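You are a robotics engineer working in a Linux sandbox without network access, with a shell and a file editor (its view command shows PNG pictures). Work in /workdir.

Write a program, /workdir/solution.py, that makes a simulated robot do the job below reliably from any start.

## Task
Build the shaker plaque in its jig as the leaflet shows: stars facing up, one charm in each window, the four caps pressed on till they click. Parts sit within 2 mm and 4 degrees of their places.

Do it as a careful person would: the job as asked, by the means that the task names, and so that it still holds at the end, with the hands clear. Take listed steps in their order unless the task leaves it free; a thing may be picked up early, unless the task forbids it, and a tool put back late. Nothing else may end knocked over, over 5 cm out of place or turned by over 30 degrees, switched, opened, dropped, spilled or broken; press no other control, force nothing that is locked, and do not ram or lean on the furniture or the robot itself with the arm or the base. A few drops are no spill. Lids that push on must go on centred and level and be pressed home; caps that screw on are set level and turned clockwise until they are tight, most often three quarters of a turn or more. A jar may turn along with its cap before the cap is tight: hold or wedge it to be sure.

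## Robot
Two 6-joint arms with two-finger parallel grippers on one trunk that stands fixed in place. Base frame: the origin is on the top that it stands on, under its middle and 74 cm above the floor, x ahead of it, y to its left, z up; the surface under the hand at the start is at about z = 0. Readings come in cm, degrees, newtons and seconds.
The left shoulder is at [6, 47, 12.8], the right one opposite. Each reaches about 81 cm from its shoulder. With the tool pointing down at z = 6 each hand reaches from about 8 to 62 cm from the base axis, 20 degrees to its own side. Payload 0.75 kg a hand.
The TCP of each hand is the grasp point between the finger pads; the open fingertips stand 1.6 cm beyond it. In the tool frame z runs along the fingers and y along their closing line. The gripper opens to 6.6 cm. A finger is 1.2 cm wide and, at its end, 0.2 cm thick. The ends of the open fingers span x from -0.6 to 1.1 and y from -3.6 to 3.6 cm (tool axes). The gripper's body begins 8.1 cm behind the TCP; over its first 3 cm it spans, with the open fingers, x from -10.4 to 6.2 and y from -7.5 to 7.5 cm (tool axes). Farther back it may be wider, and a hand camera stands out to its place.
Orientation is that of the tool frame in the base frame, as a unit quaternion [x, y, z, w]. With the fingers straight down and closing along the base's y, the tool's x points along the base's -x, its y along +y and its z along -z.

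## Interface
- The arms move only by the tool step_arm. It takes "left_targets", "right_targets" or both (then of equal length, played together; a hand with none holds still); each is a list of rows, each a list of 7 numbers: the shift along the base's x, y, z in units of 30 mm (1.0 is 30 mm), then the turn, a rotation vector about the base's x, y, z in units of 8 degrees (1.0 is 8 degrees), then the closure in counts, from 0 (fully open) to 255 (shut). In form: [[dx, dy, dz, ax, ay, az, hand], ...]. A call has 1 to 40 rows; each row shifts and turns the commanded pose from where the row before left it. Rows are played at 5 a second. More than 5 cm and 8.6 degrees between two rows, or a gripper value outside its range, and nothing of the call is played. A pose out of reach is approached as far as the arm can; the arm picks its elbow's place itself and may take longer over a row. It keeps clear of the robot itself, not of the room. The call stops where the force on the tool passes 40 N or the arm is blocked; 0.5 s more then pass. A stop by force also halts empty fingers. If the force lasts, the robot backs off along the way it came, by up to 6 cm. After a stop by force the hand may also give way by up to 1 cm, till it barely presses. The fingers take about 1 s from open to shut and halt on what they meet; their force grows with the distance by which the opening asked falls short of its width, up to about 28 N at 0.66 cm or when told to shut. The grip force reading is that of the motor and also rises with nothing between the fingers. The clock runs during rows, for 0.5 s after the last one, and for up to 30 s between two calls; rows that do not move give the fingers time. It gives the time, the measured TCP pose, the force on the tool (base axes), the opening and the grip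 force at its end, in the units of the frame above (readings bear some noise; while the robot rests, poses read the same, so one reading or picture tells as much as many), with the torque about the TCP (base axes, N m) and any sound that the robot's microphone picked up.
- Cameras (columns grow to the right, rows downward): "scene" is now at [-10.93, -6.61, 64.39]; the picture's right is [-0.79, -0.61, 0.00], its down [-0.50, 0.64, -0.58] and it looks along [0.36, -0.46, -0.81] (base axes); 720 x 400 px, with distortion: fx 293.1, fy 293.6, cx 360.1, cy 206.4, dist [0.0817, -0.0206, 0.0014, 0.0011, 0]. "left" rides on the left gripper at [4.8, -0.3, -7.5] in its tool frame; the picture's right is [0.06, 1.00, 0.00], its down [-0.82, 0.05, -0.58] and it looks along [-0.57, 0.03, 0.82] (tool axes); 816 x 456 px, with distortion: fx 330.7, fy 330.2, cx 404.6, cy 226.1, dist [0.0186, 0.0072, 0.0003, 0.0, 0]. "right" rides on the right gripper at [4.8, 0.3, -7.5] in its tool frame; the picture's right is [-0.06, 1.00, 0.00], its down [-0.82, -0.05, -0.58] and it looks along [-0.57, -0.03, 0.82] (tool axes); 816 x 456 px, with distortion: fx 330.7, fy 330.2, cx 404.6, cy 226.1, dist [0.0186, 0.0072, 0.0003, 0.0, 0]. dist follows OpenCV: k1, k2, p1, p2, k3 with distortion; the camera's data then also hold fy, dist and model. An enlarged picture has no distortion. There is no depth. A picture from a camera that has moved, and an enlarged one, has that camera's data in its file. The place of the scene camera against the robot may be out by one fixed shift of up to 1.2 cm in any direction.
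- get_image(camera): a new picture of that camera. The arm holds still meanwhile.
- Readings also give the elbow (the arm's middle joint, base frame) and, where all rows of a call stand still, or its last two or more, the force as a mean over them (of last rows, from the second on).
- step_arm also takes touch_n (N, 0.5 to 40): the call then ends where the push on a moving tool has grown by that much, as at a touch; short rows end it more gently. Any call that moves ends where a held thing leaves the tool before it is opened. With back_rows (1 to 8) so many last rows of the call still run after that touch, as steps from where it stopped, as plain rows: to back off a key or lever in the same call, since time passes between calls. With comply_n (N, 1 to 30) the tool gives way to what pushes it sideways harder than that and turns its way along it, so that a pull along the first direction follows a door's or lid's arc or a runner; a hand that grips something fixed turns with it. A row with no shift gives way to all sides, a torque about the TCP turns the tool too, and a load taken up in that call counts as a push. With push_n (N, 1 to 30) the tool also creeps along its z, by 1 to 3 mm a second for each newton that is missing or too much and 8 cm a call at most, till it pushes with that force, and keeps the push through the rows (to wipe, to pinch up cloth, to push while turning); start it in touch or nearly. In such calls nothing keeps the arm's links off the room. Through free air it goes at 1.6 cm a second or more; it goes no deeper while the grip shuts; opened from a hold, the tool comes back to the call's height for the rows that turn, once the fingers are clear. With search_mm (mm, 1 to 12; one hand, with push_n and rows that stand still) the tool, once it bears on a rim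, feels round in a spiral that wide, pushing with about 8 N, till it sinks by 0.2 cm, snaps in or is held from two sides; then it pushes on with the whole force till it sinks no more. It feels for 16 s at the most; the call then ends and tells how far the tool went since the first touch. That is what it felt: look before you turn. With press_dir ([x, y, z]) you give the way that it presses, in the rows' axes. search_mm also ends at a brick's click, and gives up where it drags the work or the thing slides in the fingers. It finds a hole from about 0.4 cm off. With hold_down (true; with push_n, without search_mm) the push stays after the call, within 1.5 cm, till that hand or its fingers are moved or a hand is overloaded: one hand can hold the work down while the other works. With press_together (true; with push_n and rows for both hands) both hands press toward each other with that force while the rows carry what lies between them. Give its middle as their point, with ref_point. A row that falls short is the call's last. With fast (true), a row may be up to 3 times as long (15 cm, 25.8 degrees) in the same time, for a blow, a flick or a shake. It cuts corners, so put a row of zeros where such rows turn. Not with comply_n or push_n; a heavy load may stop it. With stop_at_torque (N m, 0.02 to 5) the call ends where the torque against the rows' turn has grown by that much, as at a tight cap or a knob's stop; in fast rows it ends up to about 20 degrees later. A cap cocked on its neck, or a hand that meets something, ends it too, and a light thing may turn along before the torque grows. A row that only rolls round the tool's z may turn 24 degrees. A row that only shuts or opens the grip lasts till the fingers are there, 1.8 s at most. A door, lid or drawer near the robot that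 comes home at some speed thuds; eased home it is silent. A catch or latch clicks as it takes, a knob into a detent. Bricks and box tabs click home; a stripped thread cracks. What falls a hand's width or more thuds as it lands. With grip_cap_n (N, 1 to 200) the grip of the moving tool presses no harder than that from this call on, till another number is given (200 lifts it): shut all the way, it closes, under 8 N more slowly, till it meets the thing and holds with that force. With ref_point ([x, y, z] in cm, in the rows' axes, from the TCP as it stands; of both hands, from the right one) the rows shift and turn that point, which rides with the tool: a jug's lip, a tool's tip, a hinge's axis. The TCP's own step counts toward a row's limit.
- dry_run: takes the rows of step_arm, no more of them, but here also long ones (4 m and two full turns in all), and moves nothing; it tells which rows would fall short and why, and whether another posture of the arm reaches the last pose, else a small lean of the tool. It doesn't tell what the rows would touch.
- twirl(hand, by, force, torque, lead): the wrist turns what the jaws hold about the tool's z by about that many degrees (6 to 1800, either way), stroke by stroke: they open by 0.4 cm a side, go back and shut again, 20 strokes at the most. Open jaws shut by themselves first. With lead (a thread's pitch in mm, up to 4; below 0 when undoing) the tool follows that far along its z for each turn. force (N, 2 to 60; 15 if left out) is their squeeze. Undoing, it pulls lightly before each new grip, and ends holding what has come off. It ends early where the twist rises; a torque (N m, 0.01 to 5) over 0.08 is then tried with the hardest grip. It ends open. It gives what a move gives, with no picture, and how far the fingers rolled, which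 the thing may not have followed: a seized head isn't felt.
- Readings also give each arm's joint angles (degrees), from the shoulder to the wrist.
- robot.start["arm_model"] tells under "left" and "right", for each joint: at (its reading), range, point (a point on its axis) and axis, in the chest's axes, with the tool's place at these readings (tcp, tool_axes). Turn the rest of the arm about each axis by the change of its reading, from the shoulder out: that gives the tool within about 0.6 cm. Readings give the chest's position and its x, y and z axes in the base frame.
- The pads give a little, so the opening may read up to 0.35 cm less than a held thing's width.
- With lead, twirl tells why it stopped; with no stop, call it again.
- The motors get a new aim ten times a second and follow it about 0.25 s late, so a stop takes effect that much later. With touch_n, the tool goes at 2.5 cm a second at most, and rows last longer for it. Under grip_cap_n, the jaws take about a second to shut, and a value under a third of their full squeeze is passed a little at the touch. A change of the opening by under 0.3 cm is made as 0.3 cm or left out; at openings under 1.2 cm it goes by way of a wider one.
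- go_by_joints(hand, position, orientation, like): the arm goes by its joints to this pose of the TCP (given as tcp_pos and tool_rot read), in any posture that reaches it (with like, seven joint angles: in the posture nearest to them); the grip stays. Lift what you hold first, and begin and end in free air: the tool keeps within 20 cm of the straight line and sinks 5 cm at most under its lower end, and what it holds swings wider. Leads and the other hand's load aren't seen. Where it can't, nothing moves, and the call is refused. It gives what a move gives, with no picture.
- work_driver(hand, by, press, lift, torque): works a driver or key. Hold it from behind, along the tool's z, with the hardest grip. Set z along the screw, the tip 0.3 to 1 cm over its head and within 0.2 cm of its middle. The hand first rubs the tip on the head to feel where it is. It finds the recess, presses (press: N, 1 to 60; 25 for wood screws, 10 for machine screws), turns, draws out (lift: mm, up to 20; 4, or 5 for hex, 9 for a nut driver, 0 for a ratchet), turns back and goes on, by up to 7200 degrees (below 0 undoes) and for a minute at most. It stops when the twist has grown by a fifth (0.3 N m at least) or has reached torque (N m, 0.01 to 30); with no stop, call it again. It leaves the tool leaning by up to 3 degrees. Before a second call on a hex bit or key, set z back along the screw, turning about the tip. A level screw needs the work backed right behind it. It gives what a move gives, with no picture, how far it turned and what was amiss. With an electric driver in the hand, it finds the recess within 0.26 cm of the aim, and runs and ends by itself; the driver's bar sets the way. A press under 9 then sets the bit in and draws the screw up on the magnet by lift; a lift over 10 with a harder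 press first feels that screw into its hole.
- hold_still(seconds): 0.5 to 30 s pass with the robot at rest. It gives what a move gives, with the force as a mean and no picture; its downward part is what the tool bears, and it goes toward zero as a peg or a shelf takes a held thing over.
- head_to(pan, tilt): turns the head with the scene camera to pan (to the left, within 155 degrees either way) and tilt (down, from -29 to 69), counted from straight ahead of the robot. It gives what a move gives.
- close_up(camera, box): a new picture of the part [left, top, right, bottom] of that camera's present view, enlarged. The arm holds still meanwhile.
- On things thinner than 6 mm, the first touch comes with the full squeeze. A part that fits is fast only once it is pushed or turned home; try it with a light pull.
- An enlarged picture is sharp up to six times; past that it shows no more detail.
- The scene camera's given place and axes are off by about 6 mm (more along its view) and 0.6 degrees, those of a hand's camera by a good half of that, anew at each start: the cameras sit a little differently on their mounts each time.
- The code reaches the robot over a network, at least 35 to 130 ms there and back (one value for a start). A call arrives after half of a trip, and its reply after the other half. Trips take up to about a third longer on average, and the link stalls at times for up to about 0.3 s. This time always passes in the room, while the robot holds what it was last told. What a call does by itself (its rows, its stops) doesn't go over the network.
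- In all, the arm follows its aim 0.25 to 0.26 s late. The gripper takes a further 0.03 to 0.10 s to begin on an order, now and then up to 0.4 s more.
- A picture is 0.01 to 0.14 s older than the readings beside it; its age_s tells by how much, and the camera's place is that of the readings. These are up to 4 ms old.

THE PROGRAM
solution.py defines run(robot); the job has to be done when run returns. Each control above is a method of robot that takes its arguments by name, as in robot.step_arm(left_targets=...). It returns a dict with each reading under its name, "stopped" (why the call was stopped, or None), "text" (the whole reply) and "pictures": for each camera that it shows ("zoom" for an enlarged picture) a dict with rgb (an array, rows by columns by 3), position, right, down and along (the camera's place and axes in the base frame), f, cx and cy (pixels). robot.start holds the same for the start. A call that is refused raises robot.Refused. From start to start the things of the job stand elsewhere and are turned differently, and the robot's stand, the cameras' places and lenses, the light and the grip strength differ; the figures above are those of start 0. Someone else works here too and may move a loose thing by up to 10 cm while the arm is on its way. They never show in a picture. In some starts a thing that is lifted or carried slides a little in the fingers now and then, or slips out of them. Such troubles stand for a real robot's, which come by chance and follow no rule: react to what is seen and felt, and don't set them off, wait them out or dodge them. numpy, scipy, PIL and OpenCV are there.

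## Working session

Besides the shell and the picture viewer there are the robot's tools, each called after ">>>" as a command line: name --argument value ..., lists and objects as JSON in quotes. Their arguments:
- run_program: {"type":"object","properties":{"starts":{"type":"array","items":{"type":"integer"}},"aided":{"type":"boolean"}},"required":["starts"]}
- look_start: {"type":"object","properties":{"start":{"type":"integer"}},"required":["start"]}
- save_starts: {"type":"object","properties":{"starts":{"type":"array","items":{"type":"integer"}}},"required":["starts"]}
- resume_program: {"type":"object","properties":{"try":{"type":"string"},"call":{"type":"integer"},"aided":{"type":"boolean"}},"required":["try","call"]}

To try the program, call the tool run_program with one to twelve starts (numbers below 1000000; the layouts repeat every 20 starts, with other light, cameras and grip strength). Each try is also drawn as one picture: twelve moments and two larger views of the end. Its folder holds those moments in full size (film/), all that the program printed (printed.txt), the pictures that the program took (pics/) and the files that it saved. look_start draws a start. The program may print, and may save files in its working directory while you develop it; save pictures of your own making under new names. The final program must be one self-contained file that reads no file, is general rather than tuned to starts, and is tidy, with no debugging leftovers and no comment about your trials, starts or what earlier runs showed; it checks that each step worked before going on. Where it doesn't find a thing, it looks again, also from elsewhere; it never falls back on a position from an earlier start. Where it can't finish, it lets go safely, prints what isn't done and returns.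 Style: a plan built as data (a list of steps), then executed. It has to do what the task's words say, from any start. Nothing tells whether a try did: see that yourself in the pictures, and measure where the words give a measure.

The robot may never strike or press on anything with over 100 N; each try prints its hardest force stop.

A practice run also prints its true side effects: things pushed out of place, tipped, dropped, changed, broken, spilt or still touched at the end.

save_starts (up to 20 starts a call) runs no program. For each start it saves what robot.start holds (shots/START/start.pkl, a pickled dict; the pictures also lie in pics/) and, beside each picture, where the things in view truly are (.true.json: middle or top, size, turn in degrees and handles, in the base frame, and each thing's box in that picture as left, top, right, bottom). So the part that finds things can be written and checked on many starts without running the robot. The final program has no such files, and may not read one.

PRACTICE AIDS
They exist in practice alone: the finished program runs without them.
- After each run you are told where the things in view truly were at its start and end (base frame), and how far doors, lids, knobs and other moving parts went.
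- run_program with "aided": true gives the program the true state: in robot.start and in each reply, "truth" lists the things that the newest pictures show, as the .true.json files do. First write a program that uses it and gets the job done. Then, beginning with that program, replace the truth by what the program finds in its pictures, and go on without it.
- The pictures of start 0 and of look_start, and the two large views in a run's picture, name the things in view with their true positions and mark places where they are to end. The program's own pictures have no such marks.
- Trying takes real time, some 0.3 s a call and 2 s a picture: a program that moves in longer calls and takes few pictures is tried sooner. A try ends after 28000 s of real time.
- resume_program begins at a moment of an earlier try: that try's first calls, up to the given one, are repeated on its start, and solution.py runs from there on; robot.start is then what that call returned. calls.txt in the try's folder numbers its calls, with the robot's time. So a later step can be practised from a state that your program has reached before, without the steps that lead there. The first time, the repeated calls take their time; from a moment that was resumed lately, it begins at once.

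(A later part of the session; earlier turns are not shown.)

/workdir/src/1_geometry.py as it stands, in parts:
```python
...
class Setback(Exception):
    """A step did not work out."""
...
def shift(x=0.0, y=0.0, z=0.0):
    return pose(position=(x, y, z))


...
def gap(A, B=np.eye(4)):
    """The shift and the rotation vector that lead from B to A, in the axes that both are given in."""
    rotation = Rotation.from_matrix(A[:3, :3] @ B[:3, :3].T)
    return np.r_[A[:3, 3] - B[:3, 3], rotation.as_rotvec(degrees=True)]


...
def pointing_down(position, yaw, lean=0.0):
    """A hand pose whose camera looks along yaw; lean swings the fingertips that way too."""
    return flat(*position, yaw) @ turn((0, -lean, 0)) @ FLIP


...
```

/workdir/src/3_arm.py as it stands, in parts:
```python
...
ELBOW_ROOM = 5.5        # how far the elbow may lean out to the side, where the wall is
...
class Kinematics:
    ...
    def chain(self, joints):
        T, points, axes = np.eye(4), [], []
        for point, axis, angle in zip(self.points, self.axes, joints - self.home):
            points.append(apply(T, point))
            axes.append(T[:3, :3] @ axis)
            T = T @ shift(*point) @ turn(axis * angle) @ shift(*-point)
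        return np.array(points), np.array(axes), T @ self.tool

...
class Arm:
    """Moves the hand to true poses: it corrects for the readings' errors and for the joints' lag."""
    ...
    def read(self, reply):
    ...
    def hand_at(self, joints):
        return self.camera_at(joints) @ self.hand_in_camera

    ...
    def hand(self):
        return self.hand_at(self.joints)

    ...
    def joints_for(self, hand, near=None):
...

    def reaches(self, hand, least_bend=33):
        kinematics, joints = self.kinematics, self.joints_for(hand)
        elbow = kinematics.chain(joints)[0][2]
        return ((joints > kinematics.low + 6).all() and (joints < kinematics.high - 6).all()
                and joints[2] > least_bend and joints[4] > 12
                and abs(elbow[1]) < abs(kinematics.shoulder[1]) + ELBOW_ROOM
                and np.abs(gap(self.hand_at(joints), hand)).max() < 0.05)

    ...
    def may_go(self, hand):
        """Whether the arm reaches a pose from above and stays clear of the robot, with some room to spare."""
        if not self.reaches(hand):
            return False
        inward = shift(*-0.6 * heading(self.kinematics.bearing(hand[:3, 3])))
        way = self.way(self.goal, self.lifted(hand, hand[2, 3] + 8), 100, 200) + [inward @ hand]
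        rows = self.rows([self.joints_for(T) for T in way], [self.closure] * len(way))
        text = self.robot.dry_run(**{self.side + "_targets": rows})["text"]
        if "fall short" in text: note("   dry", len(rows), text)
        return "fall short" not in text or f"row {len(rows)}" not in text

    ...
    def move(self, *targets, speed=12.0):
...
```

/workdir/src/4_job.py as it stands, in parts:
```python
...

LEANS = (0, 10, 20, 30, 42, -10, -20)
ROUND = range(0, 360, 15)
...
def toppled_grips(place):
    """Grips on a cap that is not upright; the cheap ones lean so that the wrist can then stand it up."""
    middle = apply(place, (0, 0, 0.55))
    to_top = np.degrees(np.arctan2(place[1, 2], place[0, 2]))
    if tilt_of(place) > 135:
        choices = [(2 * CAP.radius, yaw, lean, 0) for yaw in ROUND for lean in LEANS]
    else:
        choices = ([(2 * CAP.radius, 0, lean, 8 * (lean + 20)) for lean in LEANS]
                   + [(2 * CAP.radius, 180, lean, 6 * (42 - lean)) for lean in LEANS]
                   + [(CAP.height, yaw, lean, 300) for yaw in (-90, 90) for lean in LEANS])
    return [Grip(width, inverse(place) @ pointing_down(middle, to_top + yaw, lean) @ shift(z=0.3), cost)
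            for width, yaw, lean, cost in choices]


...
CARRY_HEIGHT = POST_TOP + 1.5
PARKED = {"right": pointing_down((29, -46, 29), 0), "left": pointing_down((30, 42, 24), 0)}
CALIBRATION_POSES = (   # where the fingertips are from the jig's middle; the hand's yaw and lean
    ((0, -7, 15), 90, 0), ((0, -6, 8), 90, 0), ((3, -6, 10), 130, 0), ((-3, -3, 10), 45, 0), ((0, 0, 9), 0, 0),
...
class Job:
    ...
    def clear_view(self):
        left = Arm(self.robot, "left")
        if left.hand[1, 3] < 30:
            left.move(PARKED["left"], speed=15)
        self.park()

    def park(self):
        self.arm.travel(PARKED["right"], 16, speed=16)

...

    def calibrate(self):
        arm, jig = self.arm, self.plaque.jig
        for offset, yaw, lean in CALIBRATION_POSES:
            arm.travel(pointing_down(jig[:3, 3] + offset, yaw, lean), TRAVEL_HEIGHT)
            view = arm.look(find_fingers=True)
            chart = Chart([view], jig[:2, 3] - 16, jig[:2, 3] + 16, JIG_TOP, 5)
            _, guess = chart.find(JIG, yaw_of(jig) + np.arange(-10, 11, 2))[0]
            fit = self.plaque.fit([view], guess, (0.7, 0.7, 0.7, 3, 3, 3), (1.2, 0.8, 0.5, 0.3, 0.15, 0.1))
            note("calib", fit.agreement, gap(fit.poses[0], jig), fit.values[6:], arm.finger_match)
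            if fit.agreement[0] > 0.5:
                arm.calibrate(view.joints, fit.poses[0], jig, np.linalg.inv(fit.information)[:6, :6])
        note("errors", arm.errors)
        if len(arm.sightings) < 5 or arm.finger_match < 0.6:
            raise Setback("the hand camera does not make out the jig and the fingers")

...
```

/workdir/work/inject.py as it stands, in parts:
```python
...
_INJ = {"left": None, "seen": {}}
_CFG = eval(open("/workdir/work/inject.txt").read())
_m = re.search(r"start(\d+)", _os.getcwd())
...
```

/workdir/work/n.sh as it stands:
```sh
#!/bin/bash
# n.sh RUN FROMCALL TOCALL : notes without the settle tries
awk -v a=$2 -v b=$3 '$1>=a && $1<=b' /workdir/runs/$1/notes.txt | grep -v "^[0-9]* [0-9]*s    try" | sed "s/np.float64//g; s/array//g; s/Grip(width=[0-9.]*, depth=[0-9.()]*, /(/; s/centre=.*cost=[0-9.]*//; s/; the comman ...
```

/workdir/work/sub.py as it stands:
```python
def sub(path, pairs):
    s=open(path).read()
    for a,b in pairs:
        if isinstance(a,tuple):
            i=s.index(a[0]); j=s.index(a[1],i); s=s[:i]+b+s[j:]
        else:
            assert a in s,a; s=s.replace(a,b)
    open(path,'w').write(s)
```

```bash
cd /workdir; python - <<'E'
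import sys; sys.path.insert(0,'/workdir/work')
from sub import sub
sub('/workdir/src/3_arm.py',[
(('    def reaches(self','    def calibrate(self'),'''    def elbow_is_clear(self, hand):
        elbow = self.kinematics.chain(self.joints_for(hand))[0][2]
        return abs(elbow[1]) < abs(self.kinematics.shoulder[1]) + ELBOW_ROOM

    def reaches(self, hand, least_bend=33):
        joints = self.joints_for(hand)
        return ((joints > self.kinematics.low + 6).all() and (joints < self.kinematics.high - 6).all()
                and joints[2] > least_bend and joints[4] > 12 and self.elbow_is_clear(hand)
                and np.abs(gap(self.hand_at(joints), hand)).max() < 0.05)

'''),
('''        if not self.reaches(hand):
            return False
''','''        if not self.reaches(hand) or not self.elbow_is_clear(shift(z=8) @ hand):
            return False
'''),
])
sub('/workdir/src/4_job.py',[
('LEANS = (0, 10, 20, 30, 42, -10, -20)','LEANS = (0, 10, 20, 30, 42, -10, -20, -30)'),
('''PARKED = {"right": pointing_down((29, -46, 29), 0), "left": pointing_down((30, 42, 24), 0)}
''','''PARKED = pointing_down((29, -46, 29), 0)
LEFT_PARKED = {"position": [34, 45, 26], "orientation": [0, 1, 0, 0], "like": [4, -12, 0, 98, 0, 94, 4]}
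'''),
('''        left = Arm(self.robot, "left")
        if left.hand[1, 3] < 30:
            left.move(PARKED["left"], speed=15)
''','''        if self.arm.reply["left_tcp_pos"][1] < 30:
            self.arm.read(self.robot.go_by_joints(hand="left", **LEFT_PARKED))
            if self.arm.reply["left_tcp_pos"][1] < 30:
                raise Setback("the left arm is in the way")
'''),
('PARKED["right"]','PARKED'),
('''8 * (lean + 20)) for''','''8 * max(lean + 20, 0)) for'''),
])
E
work/n.sh 017_start1003 0 330 150 | grep -vE "calib|spot|tint|posts|in hand|at grip|entered| down" | head -90
```

```text
0 0s cwd /workdir/runs/017_start1003 1003
0 0s ===== 0 clear_view t 0
2 7s ===== 1 survey t 6.60
22 39s errors [ 0.55 -0.12 -0.15 -0.58 0.23 0.05 0.34 -0.52 0. -2.1 -1.15 -1.9 -0.27 -0.06 0.13 -0.2 0.01 0.43]
22 39s ===== 3 lay starry board t 39.40
27 47s grip 90.00 0.00 5.00 cost 45.00 clash 0
29 50s measure starry board 0.89 [0.89] 2 [ 39.6 -24.24 1.41] 90.04 0.07
29 50s laid [10.62 -0.5 -0.6 -0.11 0.02 0.03]
30 50s grip 90.04 0.00 5.00 cost 45.04 clash 0
38 71s shut 4.88 26.60 [ 0.01 -0.02 -0.2 -0.33 0.16 0.25]
56 97s measure starry board 0.87 [0.86] 2 [ 29.06 -23.76 2.01] -90.12 0.10
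56 97s laid [ 0.08 -0.02 0.01 -0.11 0.02 -0.13]
56 97s ===== 4 lay spacer frame t 97.10
61 102s grip -0.00 0.00 4.80 cost 45.00 clash 0
63 106s measure spacer frame 0.37 [0.9] 2 [ 21.85 -44.29 1.36] 90.03 0.33
63 106s laid [ -7.14 -20.49 -0.97 -0.02 0.08 -0.07]
64 106s grip 0.03 0.00 4.80 cost 44.97 clash 0
73 131s shut 4.70 26.40 [-0.14 -0.04 -0.1 -0.04 0.28 0.16]
77 137s INJECTED spacer frame [ 24.33 -36.96 6.06] 0.00
77 137s SETBACK injected slip
81 144s ===== 4 lay spacer frame t 144.30
86 147s grip -0.29 0.00 4.80 cost 45.29 clash 0.80
88 151s measure spacer frame 0.27 [0.91] 9 [ 22.93 -41.19 1.07] 90.78 5.48
88 151s truth (([ 22. , -40.7, 1.6]), {'tilt': 6})
89 151s grip 0.78 0.00 4.80 cost 44.22 clash 0
91 156s measure spacer frame 0.37 [1.] 2 [ 22.89 -41.19 1.08] 90.84 5.46
91 156s truth (([ 22. , -40.7, 1.6]), {'tilt': 6})
91 156s laid [ -6.1 -17.4 -1.25 4.54 3.1 0.83]
92 156s grip 0.84 5.46 4.80 cost 66.01 clash 0
99 174s shut 4.70 26.40 [-0.09 -0.03 0.02 -0.17 0.53 0.02]
123 209s measure spacer frame 0.20 [0.95] 2 [ 29.05 -23.73 2.28] 90.13 0.09
123 209s laid [ 0.06 0.06 -0.04 -0. 0.07 -0. ]
123 209s ===== 5 put_in star charm t 209.10
124 209s grip 76.00 0.00 2.25 cost 13.00 clash 0
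127 214s measure star charm 0.91 [0.99] 2 [30.92 0.91 0.11] 43.16 0.04
128 214s grip 79.16 0.00 2.25 cost 16.66 clash 0
131 216s measure star charm 0.90 [0.99] 2 [30.93 0.9 0.09] 43.11 0.08
139 238s shut 2.18 26.50 [-0.07 -0.13 -0.14 0.01 0.28 -0.18]
143 246s INJECTED star charm [ 28.82 -19.93 5.58] 0.00
143 246s SETBACK injected slip
147 253s ===== 5 put_in star charm t 252.60
148 253s grip 54.05 0.00 2.25 cost 4.20 clash 0.45
151 255s measure star charm 0.91 [0.98] 2 [ 28.78 -19.88 2.37] 53.70 0.01
151 255s seated [0.97] [-0.08 0.1 -0.04 0.01 -0.03 -0.07]
151 255s placed [-0.32 -0.17 0.08 0.03 0.08 -0.36] (([ 27.6, -19.5, 2.8]), {'tilt': 0})
157 271s drag [ 0.32 0.17 0. -0. -0. 0.36] [0. 0. 0. 0. 0. 0.] [-1.5 -1.2 9. ] 3.16
158 272s drag [ 0.32 0.17 0. 0. -0. 0.36] [0.22 0.12 0. 0. 0. 0.25] [-4.4 -4.8 12.5] 3.16
159 273s drag [ 0.22 0.06 0. 0. -0. -0.35] [0.44 0.23 0. 0. 0. 0.51] [-5.2 -4.9 10.1] 3.15
160 274s drag [ 0.18 0.02 0. 0. -0. -0.09] [0.6 0.28 0. 0. 0. 0.26] [-5.3 -4.2 11.1] 3.15
161 276s drag [ 0.12 -0.04 0. 0. -0. -0.09] [0.73 0.29 0. 0. 0. 0.2 ] [-5.3 -5. 9.8] 3.14
162 277s drag [ 0.04 -0.1 0. 0. -0. -0.09] [0.81 0.26 0. 0. 0. 0.13] [-5.3 -4.4 10.6] 3.15
163 278s drag [ 0.03 -0.11 0. 0. -0. -0.09] [0.84 0.19 0. 0. 0. 0.07] [-4.3 -2. 8.2] 3.16
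164 279s drag [ 0.02 -0.12 0. 0. -0. -0.24] [0.87 0.11 0. 0. 0. 0.01] [-3.6 -2.3 9.1] 3.16
165 280s drag [ 0.01 -0.12 0. 0. -0. 0.02] [ 0.88 0.03 0. 0. 0. -0.16] [-4.1 -0.4 8. ] 3.15
166 281s drag [-0.01 -0.12 0. 0. -0. 0.02] [ 0.89 -0.06 0. 0. 0. -0.14] [-4.7 -0.2 7.4] 3.16
167 282s drag [-0.03 -0.13 0. -0. -0. 0.02] [ 0.88 -0.14 0. 0. 0. -0.13] [-3.7 -0.1 9.3] 3.14
168 283s drag [-0.03 -0.14 0. -0. -0. 0.01] [ 0.87 -0.23 0. 0. 0. -0.12] [-3.7 1.1 11.2] 3.14
175 292s measure star charm 0.89 [0.97] 2 [ 29.16 -19.62 2.33] 53.95 0.07
175 292s seated [0.97] [-0.09 0.13 -0.05 -0.01 -0. -0.25]
175 292s placed [ 0.03 0.08 0.05 -0. 0.07 0.07] (([ 28. , -19.2, 2.8]), {'tilt': 0})
175 292s ===== 6 put_in heart charm t 291.90
176 292s grip 68.00 0.00 2.08 cost 0.76 clash 0
179 297s measure heart charm 0.93 [0.97] 2 [25.24 1.35 0.09] -116.07 0.04
180 297s grip 63.93 0.00 2.08 cost 4.35 clash 0
183 299s measure heart charm 0.92 [0.96] 2 [25.24 1.31 0.06] -116.04 0.03
191 321s shut 1.96 27.40 [-0.15 -0.15 -0.16 -0.36 0.38 -0.09]
195 330s INJECTED heart charm [ 28.83 -23.74 5.88] 0.00
195 330s SETBACK injected slip
199 337s ===== 6 put_in heart charm t 336.60
200 337s grip 90.39 0.00 2.08 cost 44.88 clash 0.45
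203 338s measure heart charm 0.72 [0.46] 7 [ 28.75 -24.02 3.82] 41.52 10.34
203 338s truth (([ 27.3, -23.4, 3.5]), {'tilt': 90})
206 343s grip 8.00 0.00 2.08 cost 37.28 clash 2.75
209 347s measure heart charm 0.64 [0.41] 30 [ 28.76 -24.4 2.53] -0.29 20.18
209 347s truth (([ 27.3, -23.4, 3.5]), {'tilt': 90})
217 355s grip 4.00 0.00 2.08 cost 38.69 clash 2.75
220 361s measure heart charm 0.66 [0.42] 31 [ 28.37 -24.24 4. ] 135.55 18.37
220 361s truth (([ 27.3, -23.4, 3.5]), {'tilt': 90})
221 361s grip 124.00 0.00 2.08 cost 49.98 clash 0
224 369s measure heart charm 0.39 [0.22] 2 [23.02 4.99 -0. ] -0.36 0.01
224 369s truth (([ 27.3, -23.4, 3.5]), {'tilt': 90})
225 369s grip 68.00 0.00 2.08 cost 7.02 clash 0
228 374s measure heart charm 0.42 [0.25] 2 [21.48 5.94 -0. ] -56.12 0.01
228 374s truth (([ 27.3, -23.4, 3.5]), {'tilt': 90})
231 381s grip 24.00 0.00 2.08 cost 22.96 clash 2.75
234 386s measure heart charm 0.60 [0.39] 33 [ 28.57 -24.63 3.24] 4.67 24.01
234 386s truth (([ 27.3, -23.4, 3.5]), {'tilt': 90})
237 390s grip 8.00 0.00 2.08 cost 35.59 clash 2.75
240 394s measure heart charm 0.66 [0.4] 31 [ 28.4 -24.25 3.99] 135.46 20.56
240 394s truth (([ 27.3, -23.4, 3.5]), {'tilt': 90})
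```

```bash
cd /workdir; ls; wc -l src/*; cat build.sh; ls work | head -100
```

```text
build.sh
pics
runs
shots
solution.py
src
start0
work
  284 src/1_geometry.py
  339 src/2_vision.py
  343 src/3_arm.py
  743 src/4_job.py
 1709 total
#!/bin/bash
# usage: build.sh [trailers...]
cd /workdir
python - "$@" <<'PY'
import sys,glob
s='\n\n'.join(open(f).read().rstrip('\n')+'\n' for f in sorted(glob.glob('src/[0-9]_*.py')))
for t in sys.argv[1:]: s+=open('work/'+t+'.py').read()
open('solution.py','w').write(s); compile(s,'s','exec'); print(len(s.splitlines()),'lines')
PY
a.png
aid.py
an1.py
b.png
c2.py
c3.py
c4.py
calib.py
col.py
dev.py
draw.py
f1.py
f2.py
fing.py
fing2.py
inject.py
inject.txt
kin.txt
lib.py
n.sh
o0.txt
o1.txt
probe.py
r1.py
r10.py
r11.py
r12.py
r13.py
r14.py
r2.py
r3.py
r4.py
r5.py
r6.py
r7.py
r8.py
r9.py
resume.py
resume.txt
rp.py
s.txt
s1.py
s2.py
sc0.png
sc12.png
sc18.png
sc6.png
src_016
src_old
sub.py
t1.py
t2.py
t3.py
util.py
vis.py
```

```bash
cd /workdir; cat src/1_geometry.py
```

```text
"""Builds the shaker plaque in its jig with the right arm.

The head camera finds the parts. The hand camera calibrates the arm against the jig, measures each
part before it is gripped and again in the fingers, and checks it once it is placed.
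Lengths are in cm, angles in degrees, forces in N. Poses are 4 x 4 matrices.
"""
import re
from dataclasses import dataclass

import cv2
import numpy as np
from scipy.optimize import least_squares
from scipy.spatial.transform import Rotation


class Setback(Exception):
    """A step did not work out."""


# ---------------------------------------------------------------- poses

def pose(rotation=np.eye(3), position=(0, 0, 0)):
    T = np.eye(4)
    T[:3, :3], T[:3, 3] = rotation, position
    return T


def shift(x=0.0, y=0.0, z=0.0):
    return pose(position=(x, y, z))


def turn(vector):
    return pose(cv2.Rodrigues(np.radians(np.asarray(vector, float)))[0])


def twist(six):
    """The pose made of a shift and a rotation vector."""
    return shift(*six[:3]) @ turn(six[3:6])


def flat(x, y, z, yaw):
    return twist((x, y, z, 0, 0, yaw))


def inverse(T):
    return pose(T[:3, :3].T, -T[:3, :3].T @ T[:3, 3])


def apply(T, points):
    return np.asarray(points, float) @ T[:3, :3].T + T[:3, 3]


def gap(A, B=np.eye(4)):
    """The shift and the rotation vector that lead from B to A, in the axes that both are given in."""
    rotation = Rotation.from_matrix(A[:3, :3] @ B[:3, :3].T)
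    return np.r_[A[:3, 3] - B[:3, 3], rotation.as_rotvec(degrees=True)]


def unit(vectors):
    return vectors / (np.linalg.norm(vectors, axis=-1, keepdims=True) + 1e-12)


def squared_up(matrix):
    u, _, vt = np.linalg.svd(np.asarray(matrix, float))
    return u @ vt


def wrap(angle, period=360.0):
    return (angle + period / 2) % period - period / 2


def yaw_of(T):
    return np.degrees(np.arctan2(T[1, 0], T[0, 0]))


def tilt_of(T):
    return np.degrees(np.arccos(np.clip(T[2, 2], -1, 1)))


def level(T):
    return flat(*T[:3, 3], yaw_of(T))


def distance(A, B):
    """How far two poses are apart, seen from above."""
    return np.linalg.norm(A[:2, 3] - B[:2, 3])


def heading(yaw):
    return np.array([np.cos(np.radians(yaw)), np.sin(np.radians(yaw)), 0.0])


FLIP = turn((0, 180, 0))


def pointing_down(position, yaw, lean=0.0):
    """A hand pose whose camera looks along yaw; lean swings the fingertips that way too."""
    return flat(*position, yaw) @ turn((0, -lean, 0)) @ FLIP


# ---------------------------------------------------------------- shapes
# An edge sample is a row of a point, the edge's direction, a direction into the thing,
# and the change of log colour that is expected on the way in (zeros where any will do).

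ANY = (0, 0, 0)
LIGHTER = (1, 1, 1)
YELLOWER = (0.5, 0.5, -1)
UP = np.array([0.0, 0.0, 1.0])


def chain_edges(corners, step, change, inward=None, closed=True):
    """Samples along a polyline; the thing lies to its left unless inward gives the direction."""
    corners = np.vstack([corners, corners[:1]]) if closed else np.asarray(corners, float)
    sides = np.diff(corners, axis=0)
    run = np.r_[0, np.cumsum(np.linalg.norm(sides, axis=1))]
    count = max(int(run[-1] / step), 4)
    at = (np.arange(count) + 0.5) * run[-1] / count
    side = np.searchsorted(run, at) - 1
    along = unit(sides[side])
    points = corners[side] + along * (at - run[side])[:, None]
    into = np.cross(UP, along) if inward is None else np.broadcast_to(inward, points.shape)
    return np.c_[points, along, into, np.tile(change, (count, 1))]


def raised(outline, z):
    return np.c_[outline, np.full(len(outline), z)]


def rectangle(length, width, x=0.0):
    return np.array([(-1, -1), (1, -1), (1, 1), (-1, 1)]) * (length / 2, width / 2) + (x, 0)


def circle(radius, centre=(0, 0), count=32):
    angles = np.arange(count) * 2 * np.pi / count
    return radius * np.c_[np.cos(angles), np.sin(angles)] + centre


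def star_outline(outer=1.25, inner=0.75):
    return np.array([(inner if i % 2 else outer) * heading(90 + 36 * i)[:2] for i in range(10)])


def heart_outline(width=2.3):
    t = -np.linspace(0, 2 * np.pi, 64, endpoint=False)
    y = 13 * np.cos(t) - 5 * np.cos(2 * t) - 2 * np.cos(3 * t) - np.cos(4 * t)
    return np.c_[16 * np.sin(t) ** 3, y - (y.max() + y.min()) / 2] * width / 32


def turned_edges(profile, centre, eye, step, change):
    """The silhouette of an upright convex body of revolution with these (radius, z) rings."""
    points = np.vstack([raised(circle(radius, centre), z) for radius, z in profile])
    middle = points.mean(0)
    along = unit(middle - eye)
    across = unit(np.cross(along, (0.01, 0.02, 1)))
    rays = points - eye
    seen = np.c_[rays @ across, rays @ np.cross(along, across)] / (rays @ along)[:, None]
    hull = points[cv2.convexHull(seen.astype(np.float32) * 1000, returnPoints=False)[:, 0]]
    edges = chain_edges(hull, step, change)
    edges[:, 6:9] = unit(middle - edges[:, :3])
    return edges


def unhidden(edges, eye, low, high):
    """The samples that a box between the corners low and high does not hide from the eye."""
    rays = eye - edges[:, :3] + 1e-9
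    a, b = (np.array(low) - edges[:, :3]) / rays, (np.array(high) - edges[:, :3]) / rays
    enter, leave = np.minimum(a, b).max(1), np.maximum(a, b).min(1)
    return edges[(leave <= np.maximum(enter, 0)) | (enter >= 1)]


@dataclass(eq=False)
class Part:
    """A flat part. Its origin is the middle of its underside."""
    name: str
    outline: np.ndarray
    height: float
    symmetry: float             # the least turn that leaves it looking the same; 0 if round
    hue: float                  # direction of its (red - green, blue - green) log colour
    change: tuple               # log colour step from the table onto it
    openings: tuple = ()
    profile: tuple = ()         # (radius, z) rings, for a body of revolution
    plain_walls: bool = False   # its walls lack the colour of its top

    @property
    def radius(self):
        return np.linalg.norm(self.outline, axis=1).max()

    @property
    def is_layer(self):
        return self.radius > 5

    def corners(self):
        return np.vstack([raised(self.outline, 0), raised(self.outline, self.height)])

    def edges(self, eye):
        if self.profile:
            radius, z = self.profile[1]
            shoulder = chain_edges(raised(circle(radius), z), 0.04, ANY)
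            facing = shoulder[:, 6:9] @ unit(eye * (1, 1, 0)) < -0.6
            bore = chain_edges(raised(circle(POST_RADIUS), 0), 0.04, ANY)
            return np.vstack([turned_edges(self.profile, (0, 0), eye, 0.04, self.change), shoulder[facing]]
                             + ([bore] if eye[2] < -0.4 * np.linalg.norm(eye[:2]) else []))
        step = 0.15 if self.is_layer else 0.05
        top = chain_edges(raised(self.outline, self.height), step, self.change)
        inner = [chain_edges(raised(o[::-1], self.height), 0.08, ANY) for o in self.openings]
        if self.plain_walls:
            return np.vstack([top] + inner)
        facing = ((eye - top[:, :3]) * top[:, 6:9]).sum(1) < 0
        foot = top[facing]
        foot[:, 2], foot[:, 6:9] = 0, UP
        top[facing, 9:] = ANY
        return np.vstack([top if self.height > 0.35 else top[~facing], foot] + inner)


POSTS = np.array([(-6.9, -1.6), (-6.9, 1.6), (6.9, -1.6), (6.9, 1.6)])
POST_RADIUS, POST_TIP_RADIUS, POST_TAPER, POST_TOP = 0.24, 0.14, 0.2, 4.7
JIG_RIM, JIG_TOP, BACK_RIM, BACK_TOP = 1.5, 1.6, 1.9, 2.0
REST_TOP = 1.4
WINDOW = 3.2

PLATE = rectangle(16, 5)
JIG_OUTLINE = rectangle(20, 8)
HOLES = tuple(circle(0.3, post) for post in POSTS)
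WINDOWS = tuple(rectangle(WINDOW, WINDOW, x) for x in (-4, 0, 4))

JIG = Part("jig", JIG_OUTLINE, JIG_TOP, 180, -58, YELLOWER)
BOARD = Part("starry board", PLATE, 0.3, 180, 112, (-0.6, -0.4, 1),
             tuple(circle(0.375, post) for post in POSTS), plain_walls=True)
SPACER = Part("spacer frame", PLATE, 1.0, 180, 0, ANY, HOLES + WINDOWS)
PANE = Part("clear pane", PLATE, 0.3, 180, 160, (-1, 0.5, 0.5), HOLES)
FRONT = Part("teal front frame", PLATE, 0.4, 180, 180, (-1, 0.5, 0.5), HOLES + WINDOWS)
STAR = Part("star charm", star_outline(), 0.9, 72, -84, YELLOWER)
HEART = Part("heart charm", heart_outline(), 0.9, 360, -3, (1, -0.5, -0.5))
DISC = Part("disc charm", circle(1.15, count=48), 0.9, 0, 26, (0.7, -1, 0.3))
CAP = Part("cap", circle(0.72), 1.3, 0, -74, YELLOWER, profile=((0.72, 0), (0.72, 1.04), (0.42, 1.3)))

LAYERS = (BOARD, SPACER, PANE, FRONT)


def seat_height(layer):
    """The height of a layer's underside in the finished plaque."""
    return BACK_TOP + sum(below.height for below in LAYERS[:LAYERS.index(layer)])


def far_rim(outline, z, eye, change):
    """The stretches of a bevelled rim that stand out against what lies behind them."""
    edges = chain_edges(raised(outline, z), 0.15, change)
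    return edges[((eye - edges[:, :3]) * edges[:, 6:9]).sum(1) > -0.5]


def jig_edges(eye, stack_top):
    screws = [chain_edges(raised(circle(0.4, (x, 0)), JIG_TOP + 0.02), 0.08, (-0.5, -0.5, 1)) for x in (-9, 9)]
    edges = np.vstack([far_rim(JIG_OUTLINE, JIG_RIM, eye, YELLOWER)] + screws)
    return unhidden(edges, eye, (-8.15, -2.65, 0), (8.15, 2.65, stack_top))


def post_edges(eye, stack_top, posts=POSTS):
    edges = [far_rim(PLATE, BACK_RIM, eye, LIGHTER)] if stack_top == BACK_TOP else []
    for post in posts:
        shaft = turned_edges(((POST_RADIUS, stack_top), (POST_RADIUS, POST_TOP - POST_TAPER)), post, eye, 0.06, ANY)
        edges += [shaft[shaft[:, 2] < POST_TOP - POST_TAPER - 0.05],
                  chain_edges(raised(circle(POST_TIP_RADIUS, post), POST_TOP), 0.04, ANY)]
    return np.vstack(edges)


# The hand's frame has the tool's axes and its origin midway between the ends of the fingers.
FINGER_HULLS = (
    np.array([(0.5, 0, 0), (-0.5, 0, 0), (0.5, 0.2, 0), (-0.5, 0.2, 0),
              (1.45, 2.5, -5), (1.45, 0.55, -5), (-2.5, 0.55, -5), (-2.5, 2.5, -5)]),
    np.array([(x + 0.85, y, z - 6.0) for x, z in circle(1.35, count=12) for y in (0.6, 3.3)]),
    np.array([(-2.46, 0.55, -5), (-3.33, 0.8, -7.2), (-3.33, 6, -7.2), (1, 3.6, -7), (1, 0.8, -7)]),
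)


def finger_edges(eye, opening):
    near, far = np.array([0.49, 0, 0]), np.array([-0.49, 0, 0])
    outer = near + (0, 0.195, 0)
    lines = ((near, far, (0, 1, 0)), (far, far + (-1.577, 0.459, -4), (0, 1, 0)),
             (outer, outer + (0.382, 0.916, -2), (-1, -1, 0)))
    edges = np.vstack([chain_edges([a, b], 0.06, (-1, -1, -1), inward, closed=False)[1:-1]
                       for a, b, inward in lines])
    edges[:, 1] += opening / 2
    return np.vstack([edges, edges * np.r_[np.tile((1, -1, 1), 3), 1, 1, 1]])
```

```bash
cd /workdir; cat src/2_vision.py
```

```text
# ---------------------------------------------------------------- pictures

def camera_pose(picture):
    axes = np.stack([picture["right"], picture["down"], picture["along"]], 1)
    return pose(squared_up(axes), picture["position"])


class View:
    """A picture with its lens and the pose of its camera."""

    def __init__(self, picture, camera):
        self.pose = camera
        self.image = cv2.GaussianBlur(np.asarray(picture["rgb"], np.float32), (0, 0), 0.6)
        self.size = np.array(self.image.shape[1::-1])
        self.focal = np.array([picture["f"], picture.get("fy", picture["f"])])
        self.centre = np.array([picture["cx"], picture["cy"]])
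        self.distortion = np.array(picture.get("dist", np.zeros(5)), float)
        self.clear = np.ones(self.image.shape[:2], np.uint8)

    @property
    def eye(self):
        return self.pose[:3, 3]

    def pixels(self, points):
        local = apply(inverse(self.pose), points)
        depth = np.maximum(local[..., 2], 0.3)
        x, y = local[..., 0] / depth, local[..., 1] / depth
        k1, k2, p1, p2, k3 = self.distortion
        r2 = np.minimum(x * x + y * y, 2.5)
        gain = 1 + r2 * (k1 + r2 * (k2 + r2 * k3))
        bent = [x * gain + 2 * p1 * x * y + p2 * (r2 + 2 * x * x),
                y * gain + 2 * p2 * x * y + p1 * (r2 + 2 * y * y)]
        return np.stack(bent, -1) * self.focal + self.centre

    def shows(self, pixels, margin=3):
        inside = ((pixels >= margin) & (pixels < self.size - 1 - margin)).all(-1)
        index = np.round(pixels[inside]).astype(int)
        inside[inside] = self.clear[index[:, 1], index[:, 0]] > 0
        return inside

    def cover(self, points, margin=0.0):
        """Leaves out the part of the picture that the convex hull of these points takes up."""
        pixels = np.clip(self.pixels(points), -5000, 5000)
        hull = cv2.convexHull(np.round(pixels).astype(np.int32))
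        cv2.fillConvexPoly(self.clear, hull, 0)
        width = round(2 * margin * self.focal[0] / np.linalg.norm(points[0] - self.eye))
        cv2.polylines(self.clear, [hull], True, 0, max(width, 1))

    def box(self, points, widest=6.0):
        """The part of the picture to enlarge so as to see these points."""
        pixels = self.pixels(points)
        low, high = np.maximum(pixels.min(0), 0), np.minimum(pixels.max(0), self.size)
        half = self.size * np.clip(((high - low) / self.size).max(), 1 / widest, 1) / 2
        middle = np.clip((low + high) / 2, half, self.size - half)
        return [int(v) for v in np.r_[middle - half, middle + half]]

    def white(self):
        """The log colour of the grey table."""
        logs = np.log(self.image[::4, ::4][self.clear[::4, ::4] > 0] + 8)
        logs = logs[logs[:, 1] > np.percentile(logs[:, 1], 25)]
        tints = logs - logs[:, 1:2]
        grey = np.zeros(3)
        for limit in (0.25, 0.12, 0.06):
            near = np.linalg.norm(tints - grey, axis=1) < limit
            if near.sum() > 20:
                grey = np.median(tints[near], axis=0)
        return grey + np.median(logs[near, 1] if near.any() else logs[:, 1])


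# ---------------------------------------------------------------- fitting shapes to edges

NO_EDGE = 1e3


def find_edges(view, pixels, normals, changes, reach):
    """For each sample, how far along its normal the three strongest fitting edges lie."""
    steps = np.arange(-reach - 4, reach + 4.01, 0.5)
    tangents = normals[:, ::-1] * (1, -1)
    profile = 0
    for side in (-1.5, -0.5, 0.5, 1.5):
        at = ((pixels + side * tangents)[:, None] + steps[:, None] * normals[:, None]).astype(np.float32)
        profile += cv2.remap(view.image, at[..., 0], at[..., 1], cv2.INTER_LINEAR,
                             borderMode=cv2.BORDER_REPLICATE) / 4
    slope = np.linalg.norm(profile[:, 9:-5] - profile[:, 5:-9], axis=2) / 2
    tint = np.einsum("nsc,nc->ns", np.log(profile + 8), changes)
    expected = np.maximum(tint[:, 11:-5] - tint[:, 5:-11], tint[:, 16:] - tint[:, :-16] - 0.05)
    fitting = (expected > 0.012) | ~changes.any(1)[:, None]
    before, here, after = slope[:, :-2], slope[:, 1:-1], slope[:, 2:]
    peaks = np.where((here > before) & (here >= after) & (here > 1.8) & fitting, here, 0)
    peaks[peaks < 0.25 * peaks.max(1, keepdims=True)] = 0
    offsets = steps[8:-8] + 0.25 * (before - after) / np.minimum(before - 2 * here + after, -1e-6)
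    best = np.argsort(-peaks, axis=1)[:, :3]
    return np.where(np.take_along_axis(peaks, best, 1) > 0, np.take_along_axis(offsets, best, 1), NO_EDGE)


@dataclass
class Match:
    """One body's edge samples in one view, and the edges found near them."""
    view: View
    body: int
    points: np.ndarray
    pixels: np.ndarray
    normals: np.ndarray
    offsets: np.ndarray
    reach: float
    scale: float    # pixels per cm


def match_edges(view, body, edges_of, T, reach):
    edges = edges_of(apply(inverse(T), view.eye))
    pixels = view.pixels(apply(T, edges[:, :3]))
    shown = view.shows(pixels)
    edges, pixels = edges[shown], pixels[shown]
    if len(edges) == 0:
        return None
    along, inward = (view.pixels(apply(T, edges[:, :3] + 0.01 * edges[:, i:i + 3])) - pixels for i in (3, 6))
    normals = unit(along[:, ::-1] * (1, -1))
    normals *= np.where((normals * inward).sum(1) < 0, -1, 1)[:, None]
    scale = view.focal[0] / np.median(apply(inverse(view.pose) @ T, edges[:, :3])[:, 2])
    reach = float(np.clip(reach * scale, 2, 60))
    offsets = find_edges(view, pixels, normals, edges[:, 9:], reach)
    return Match(view, body, edges[:, :3], pixels, normals, offsets, reach, scale)


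@dataclass
class Fit:
    values: np.ndarray
    poses: list
    agreement: np.ndarray   # for each body, the share of its samples that lie on an edge
    information: np.ndarray


def fit_edges(views, shapes, place, spread, reaches, start=None):
    """Finds the values, zero on average with this spread, at which place() puts the shapes on edges."""
    prior = np.diag(1 / np.square(spread))
    values = np.zeros(len(spread)) if start is None else np.array(start, float)
    for reach in reaches:
        matches = [match_edges(view, body, shape, T, reach)
                   for body, (shape, T) in enumerate(zip(shapes, place(values))) for view in views]
        matches = [m for m in matches if m]
        if not matches:
            return Fit(values, place(values), np.zeros(len(shapes)), prior)

        def drift(trial):
            poses = place(trial)
            return np.concatenate([((m.view.pixels(apply(poses[m.body], m.points)) - m.pixels)
                                    * m.normals).sum(1) for m in matches])

        def each(field):
            return np.concatenate([np.full(len(m.points), getattr(m, field)) for m in matches])

        slopes = np.stack([drift(values + step) / 1e-3 for step in np.eye(len(values)) * 1e-3], 1)
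        offsets = np.vstack([m.offsets for m in matches])
        change = np.zeros(len(values))
        for share in np.geomspace(0.6, 0.2, 6):
            misses = (slopes @ change)[:, None] - offsets
            miss = np.take_along_axis(misses, np.abs(misses).argmin(1)[:, None], 1)[:, 0]
            width = np.maximum(share * each("reach"), 0.6)
            weight = 1 / (1 + (miss / width) ** 2) ** 2 / (3 * width) ** 2
            information = (slopes.T * weight) @ slopes + prior
            change -= np.linalg.solve(information, slopes.T @ (weight * miss) + prior @ (values + change))
        values = values + change
    on_edge = np.abs(miss) < np.maximum(1.0, 0.025 * each("scale"))
    counts = [each("body") == body for body in range(len(shapes))]
    agreement = np.array([on_edge[c].sum() / max(c.sum(), 25) for c in counts])
    return Fit(values, place(values), agreement, information)


def fit_pose(views, shape, guess, spread, reaches, starts=(None,)):
    """The best fit of one shape near a guessed pose; spread and starts are in the shape's axes."""
    fits = [fit_edges(views, [shape], lambda v: [guess @ twist(v)], spread, reaches, start) for start in starts]
    return max(fits, key=lambda fit: fit.agreement[0])


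# ---------------------------------------------------------------- finding parts by colour

def ramp(values, low, high):
    return np.clip((values - low) / (high - low), 0, 1)


class Chart:
    """Views redrawn from above on a level plane, as log colours against the table's."""

    def __init__(self, views, low, high, z, scale):
        self.low, self.z, self.scale, self.eye = np.array(low, float), z, scale, views[0].eye
        xs, ys = (np.arange(a, b, 1 / scale) for a, b in zip(low, high))
        grid = np.stack([*np.meshgrid(xs, ys), np.full((len(ys), len(xs)), z)], -1)
        logs = np.zeros(grid.shape, np.float32)
        self.seen = np.zeros(grid.shape[:2], bool)
        for view in views:
            pixels = view.pixels(grid).astype(np.float32)
            shown = view.shows(pixels, 1)
            colours = np.log(cv2.remap(view.image, pixels[..., 0], pixels[..., 1], cv2.INTER_LINEAR) + 8)
            shared, fresh = shown & self.seen, shown & ~self.seen
            white = np.median((colours - logs)[shared], axis=0) if shared.sum() > 200 else view.white()
            logs[fresh] = (colours - white)[fresh]
            self.seen |= fresh
        self.light = logs[..., 1]
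        self.red, self.blue = logs[..., 0] - self.light, logs[..., 2] - self.light
        self.vividness = np.hypot(self.red, self.blue)

    def disc(self, radius):
        return cv2.getStructuringElement(cv2.MORPH_ELLIPSE, (2 * round(radius * self.scale) + 1,) * 2)

    def clutter(self):
        """A mask of all that is not bare table, which is the largest stretch of smooth grey."""
        light = cv2.GaussianBlur(self.light, (0, 0), 0.15 * self.scale)
        steps = cv2.morphologyEx(light, cv2.MORPH_GRADIENT, self.disc(0.4))
        plain = (steps < 0.07) & (self.vividness < 0.12) & self.seen
        labels = cv2.connectedComponents(plain.astype(np.uint8), connectivity=4)[1]
        return labels != 1 + np.bincount(labels.ravel(), minlength=2)[1:].argmax()

    def cells(self, points):
        return (np.asarray(points)[..., :2] - self.low) * self.scale

    def values(self, grid, points):
        """The values of a grid of cells at these points."""
        column, row = np.clip(np.round(self.cells(points)).astype(int), 0, np.array(grid.shape[::-1]) - 1).T
        return grid[row, column]

    def fill(self, outline):
        """A mask of the cells within an outline."""
        mask = np.zeros(self.seen.shape, np.uint8)
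        cv2.fillPoly(mask, [np.round(self.cells(outline) * 16).astype(np.int32)], 1, shift=4)
        return mask > 0

    def shadow(self, part, place, margin):
        """A mask of the cells in which a part shows, with a margin round it."""
        rays = apply(place, part.corners()) - self.eye
        landed = self.eye + rays * ((self.z - self.eye[2]) / rays[:, 2:])
        mask = self.fill(cv2.convexHull(landed[:, :2].astype(np.float32))[:, 0])
        return cv2.dilate(mask.astype(np.uint8), self.disc(margin)) > 0

    def likeness(self, part):
        """How much each cell has the colour of a part, from 0 to 1."""
        if part is SPACER:
            return ramp(self.light, -0.2, 0.6) * ramp(self.vividness, 0.2, 0.1)
        if part is PANE:
            return ramp(0.4 * self.blue - self.red, -0.03, 0.11) * ramp(self.vividness, 0.35, 0.2)
        off = np.abs(wrap(np.degrees(np.arctan2(self.blue, self.red)) - part.hue))
        faint, vivid = (0.25, 0.45) if part in (STAR, FRONT) else (0.12, 0.26)
        spread = {BOARD: 25, FRONT: 20, HEART: 12, DISC: 13, STAR: 10, CAP: 11, JIG: 14}[part]
        return ramp(off, 1.6 * spread, 0.8 * spread) * ramp(self.vividness, faint, vivid)

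    def stencil(self, part, yaw, slant):
        """Weights that sum to 1 over a part's silhouette and to -1 over a border round it."""
        border = 0.8 if part.is_layer else 0.45
        half = int((part.radius + border + np.linalg.norm(slant)) * self.scale) + 1
        mask = np.zeros((2 * half + 1,) * 2, np.uint8)

        def draw(outline, offset, value):
            corners = (outline @ flat(0, 0, 0, yaw)[:2, :2].T + offset) * self.scale + half
            cv2.fillPoly(mask, [np.round(corners * 16).astype(np.int32)], value, shift=4)

        for share in np.linspace(0.2 if part.profile else 0, 1, 6):
            draw(part.outline * (1 - 0.45 / (part.radius * self.scale)), slant * share, 1)
        for opening in part.openings:
            draw(opening, 0, 0)
        around = cv2.dilate(mask, self.disc(border)) - mask
        return (mask / mask.sum() - around / around.sum()).astype(np.float32)

    def find(self, part, yaws=None, count=1, ignore=None):
        """The best (score, pose) matches of a part whose top lies in the chart's plane."""
        likeness = self.likeness(part).astype(np.float32)
        seen = self.seen if ignore is None else self.seen & ~ignore
        likeness[~seen] = 0
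        if yaws is None:
            yaws = np.arange(0, max(part.symmetry, 1), 3 if part.is_layer else 8)
        middle = self.low + np.array(self.seen.shape[::-1]) / (2 * self.scale)
        slant = (self.eye[:2] - middle) * part.height / (self.eye[2] - self.z + part.height)
        scores = np.array([cv2.filter2D(likeness, -1, self.stencil(part, yaw, slant),
                                        borderType=cv2.BORDER_CONSTANT) for yaw in yaws])
        best, found = scores.max(0), []
        for _ in range(count):
            row, column = np.unravel_index(best.argmax(), best.shape)
            x, y = self.low + np.array([column, row]) / self.scale
            yaw = yaws[scores[:, row, column].argmax()]
            found.append((float(best[row, column]), flat(x, y, self.z - part.height, yaw)))
            cv2.circle(best, (int(column), int(row)), int(1.5 * min(part.radius, 2) * self.scale), -1, -1)
        return found




# ---------------------------------------------------------------- the head camera's survey

TABLE = ((-4, -66), (66, 18))
TILES = [raised(rectangle(32, 38) + (x, y), 0) for x in (12, 41) for y in (-39, -4)]
HEAD_AIM = {"pan": -27, "tilt": 60}
LEAFLET_SLOPE = 1.7


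def head_views(robot):
    robot.head_to(**HEAD_AIM)
    picture = robot.get_image(camera="scene")["pictures"]["scene"]
    wide = View(picture, camera_pose(picture))
    pictures = [robot.close_up(camera="scene", box=wide.box(tile))["pictures"]["zoom"] for tile in TILES]
    return [View(picture, camera_pose(picture)) for picture in pictures]


def usual_height(part):
    """The height of a part's underside where it waits to be built in."""
    return REST_TOP if part in LAYERS else 0.0


def table_chart(views, part):
    return Chart(views, *TABLE, usual_height(part) + part.height, 4 if part.is_layer else 8)


class Room:
    """Where the jig is, where the table is bare, and where big things such as the leaflets stand."""

    def __init__(self, views):
        self.chart = chart = Chart(views, *TABLE, 0, 4)
        found = {part: table_chart(views, part).find(part)[0] for part in (JIG, BOARD, SPACER, FRONT)}
        score, jig = found[JIG]
        if score < 0.4:
            raise Setback("the jig is not in view")
        self.jig = flat(*jig[:3, 3], wrap(yaw_of(jig) + 90, 180) - 90)
        clutter = chart.clutter()
        self.free = cv2.distanceTransform((~clutter).astype(np.uint8), cv2.DIST_L2, 5) / chart.scale
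        for part, (_, place) in found.items():
            clutter &= ~chart.shadow(part, place, 1.5)
        big = cv2.morphologyEx(clutter.astype(np.uint8), cv2.MORPH_OPEN, chart.disc(6))
        inside, outside = (cv2.distanceTransform(mask, cv2.DIST_L2, 5) for mask in (big, 1 - big))
        self.depth = (inside - outside) / chart.scale

    def big_things(self, chart):
        """A mask of their cells in another chart of the whole table."""
        return cv2.resize(self.depth, chart.seen.shape[::-1]) > 0.5

    def intrusion(self, points):
        """How far these points come into the space kept for the big things, which slope like leaflets."""
        return max((self.chart.values(self.depth, points) + 1.5 - points[:, 2] / LEAFLET_SLOPE).max(), 0)

    def spare_place(self):
        """The barest spot of the table beside the jig."""
        spots = np.array([apply(self.jig, (x, y, 0)) for x in np.arange(-20, 3.0) for y in np.arange(-13, 6.0)])
        return spots[self.chart.values(self.free, spots).argmax()]
```

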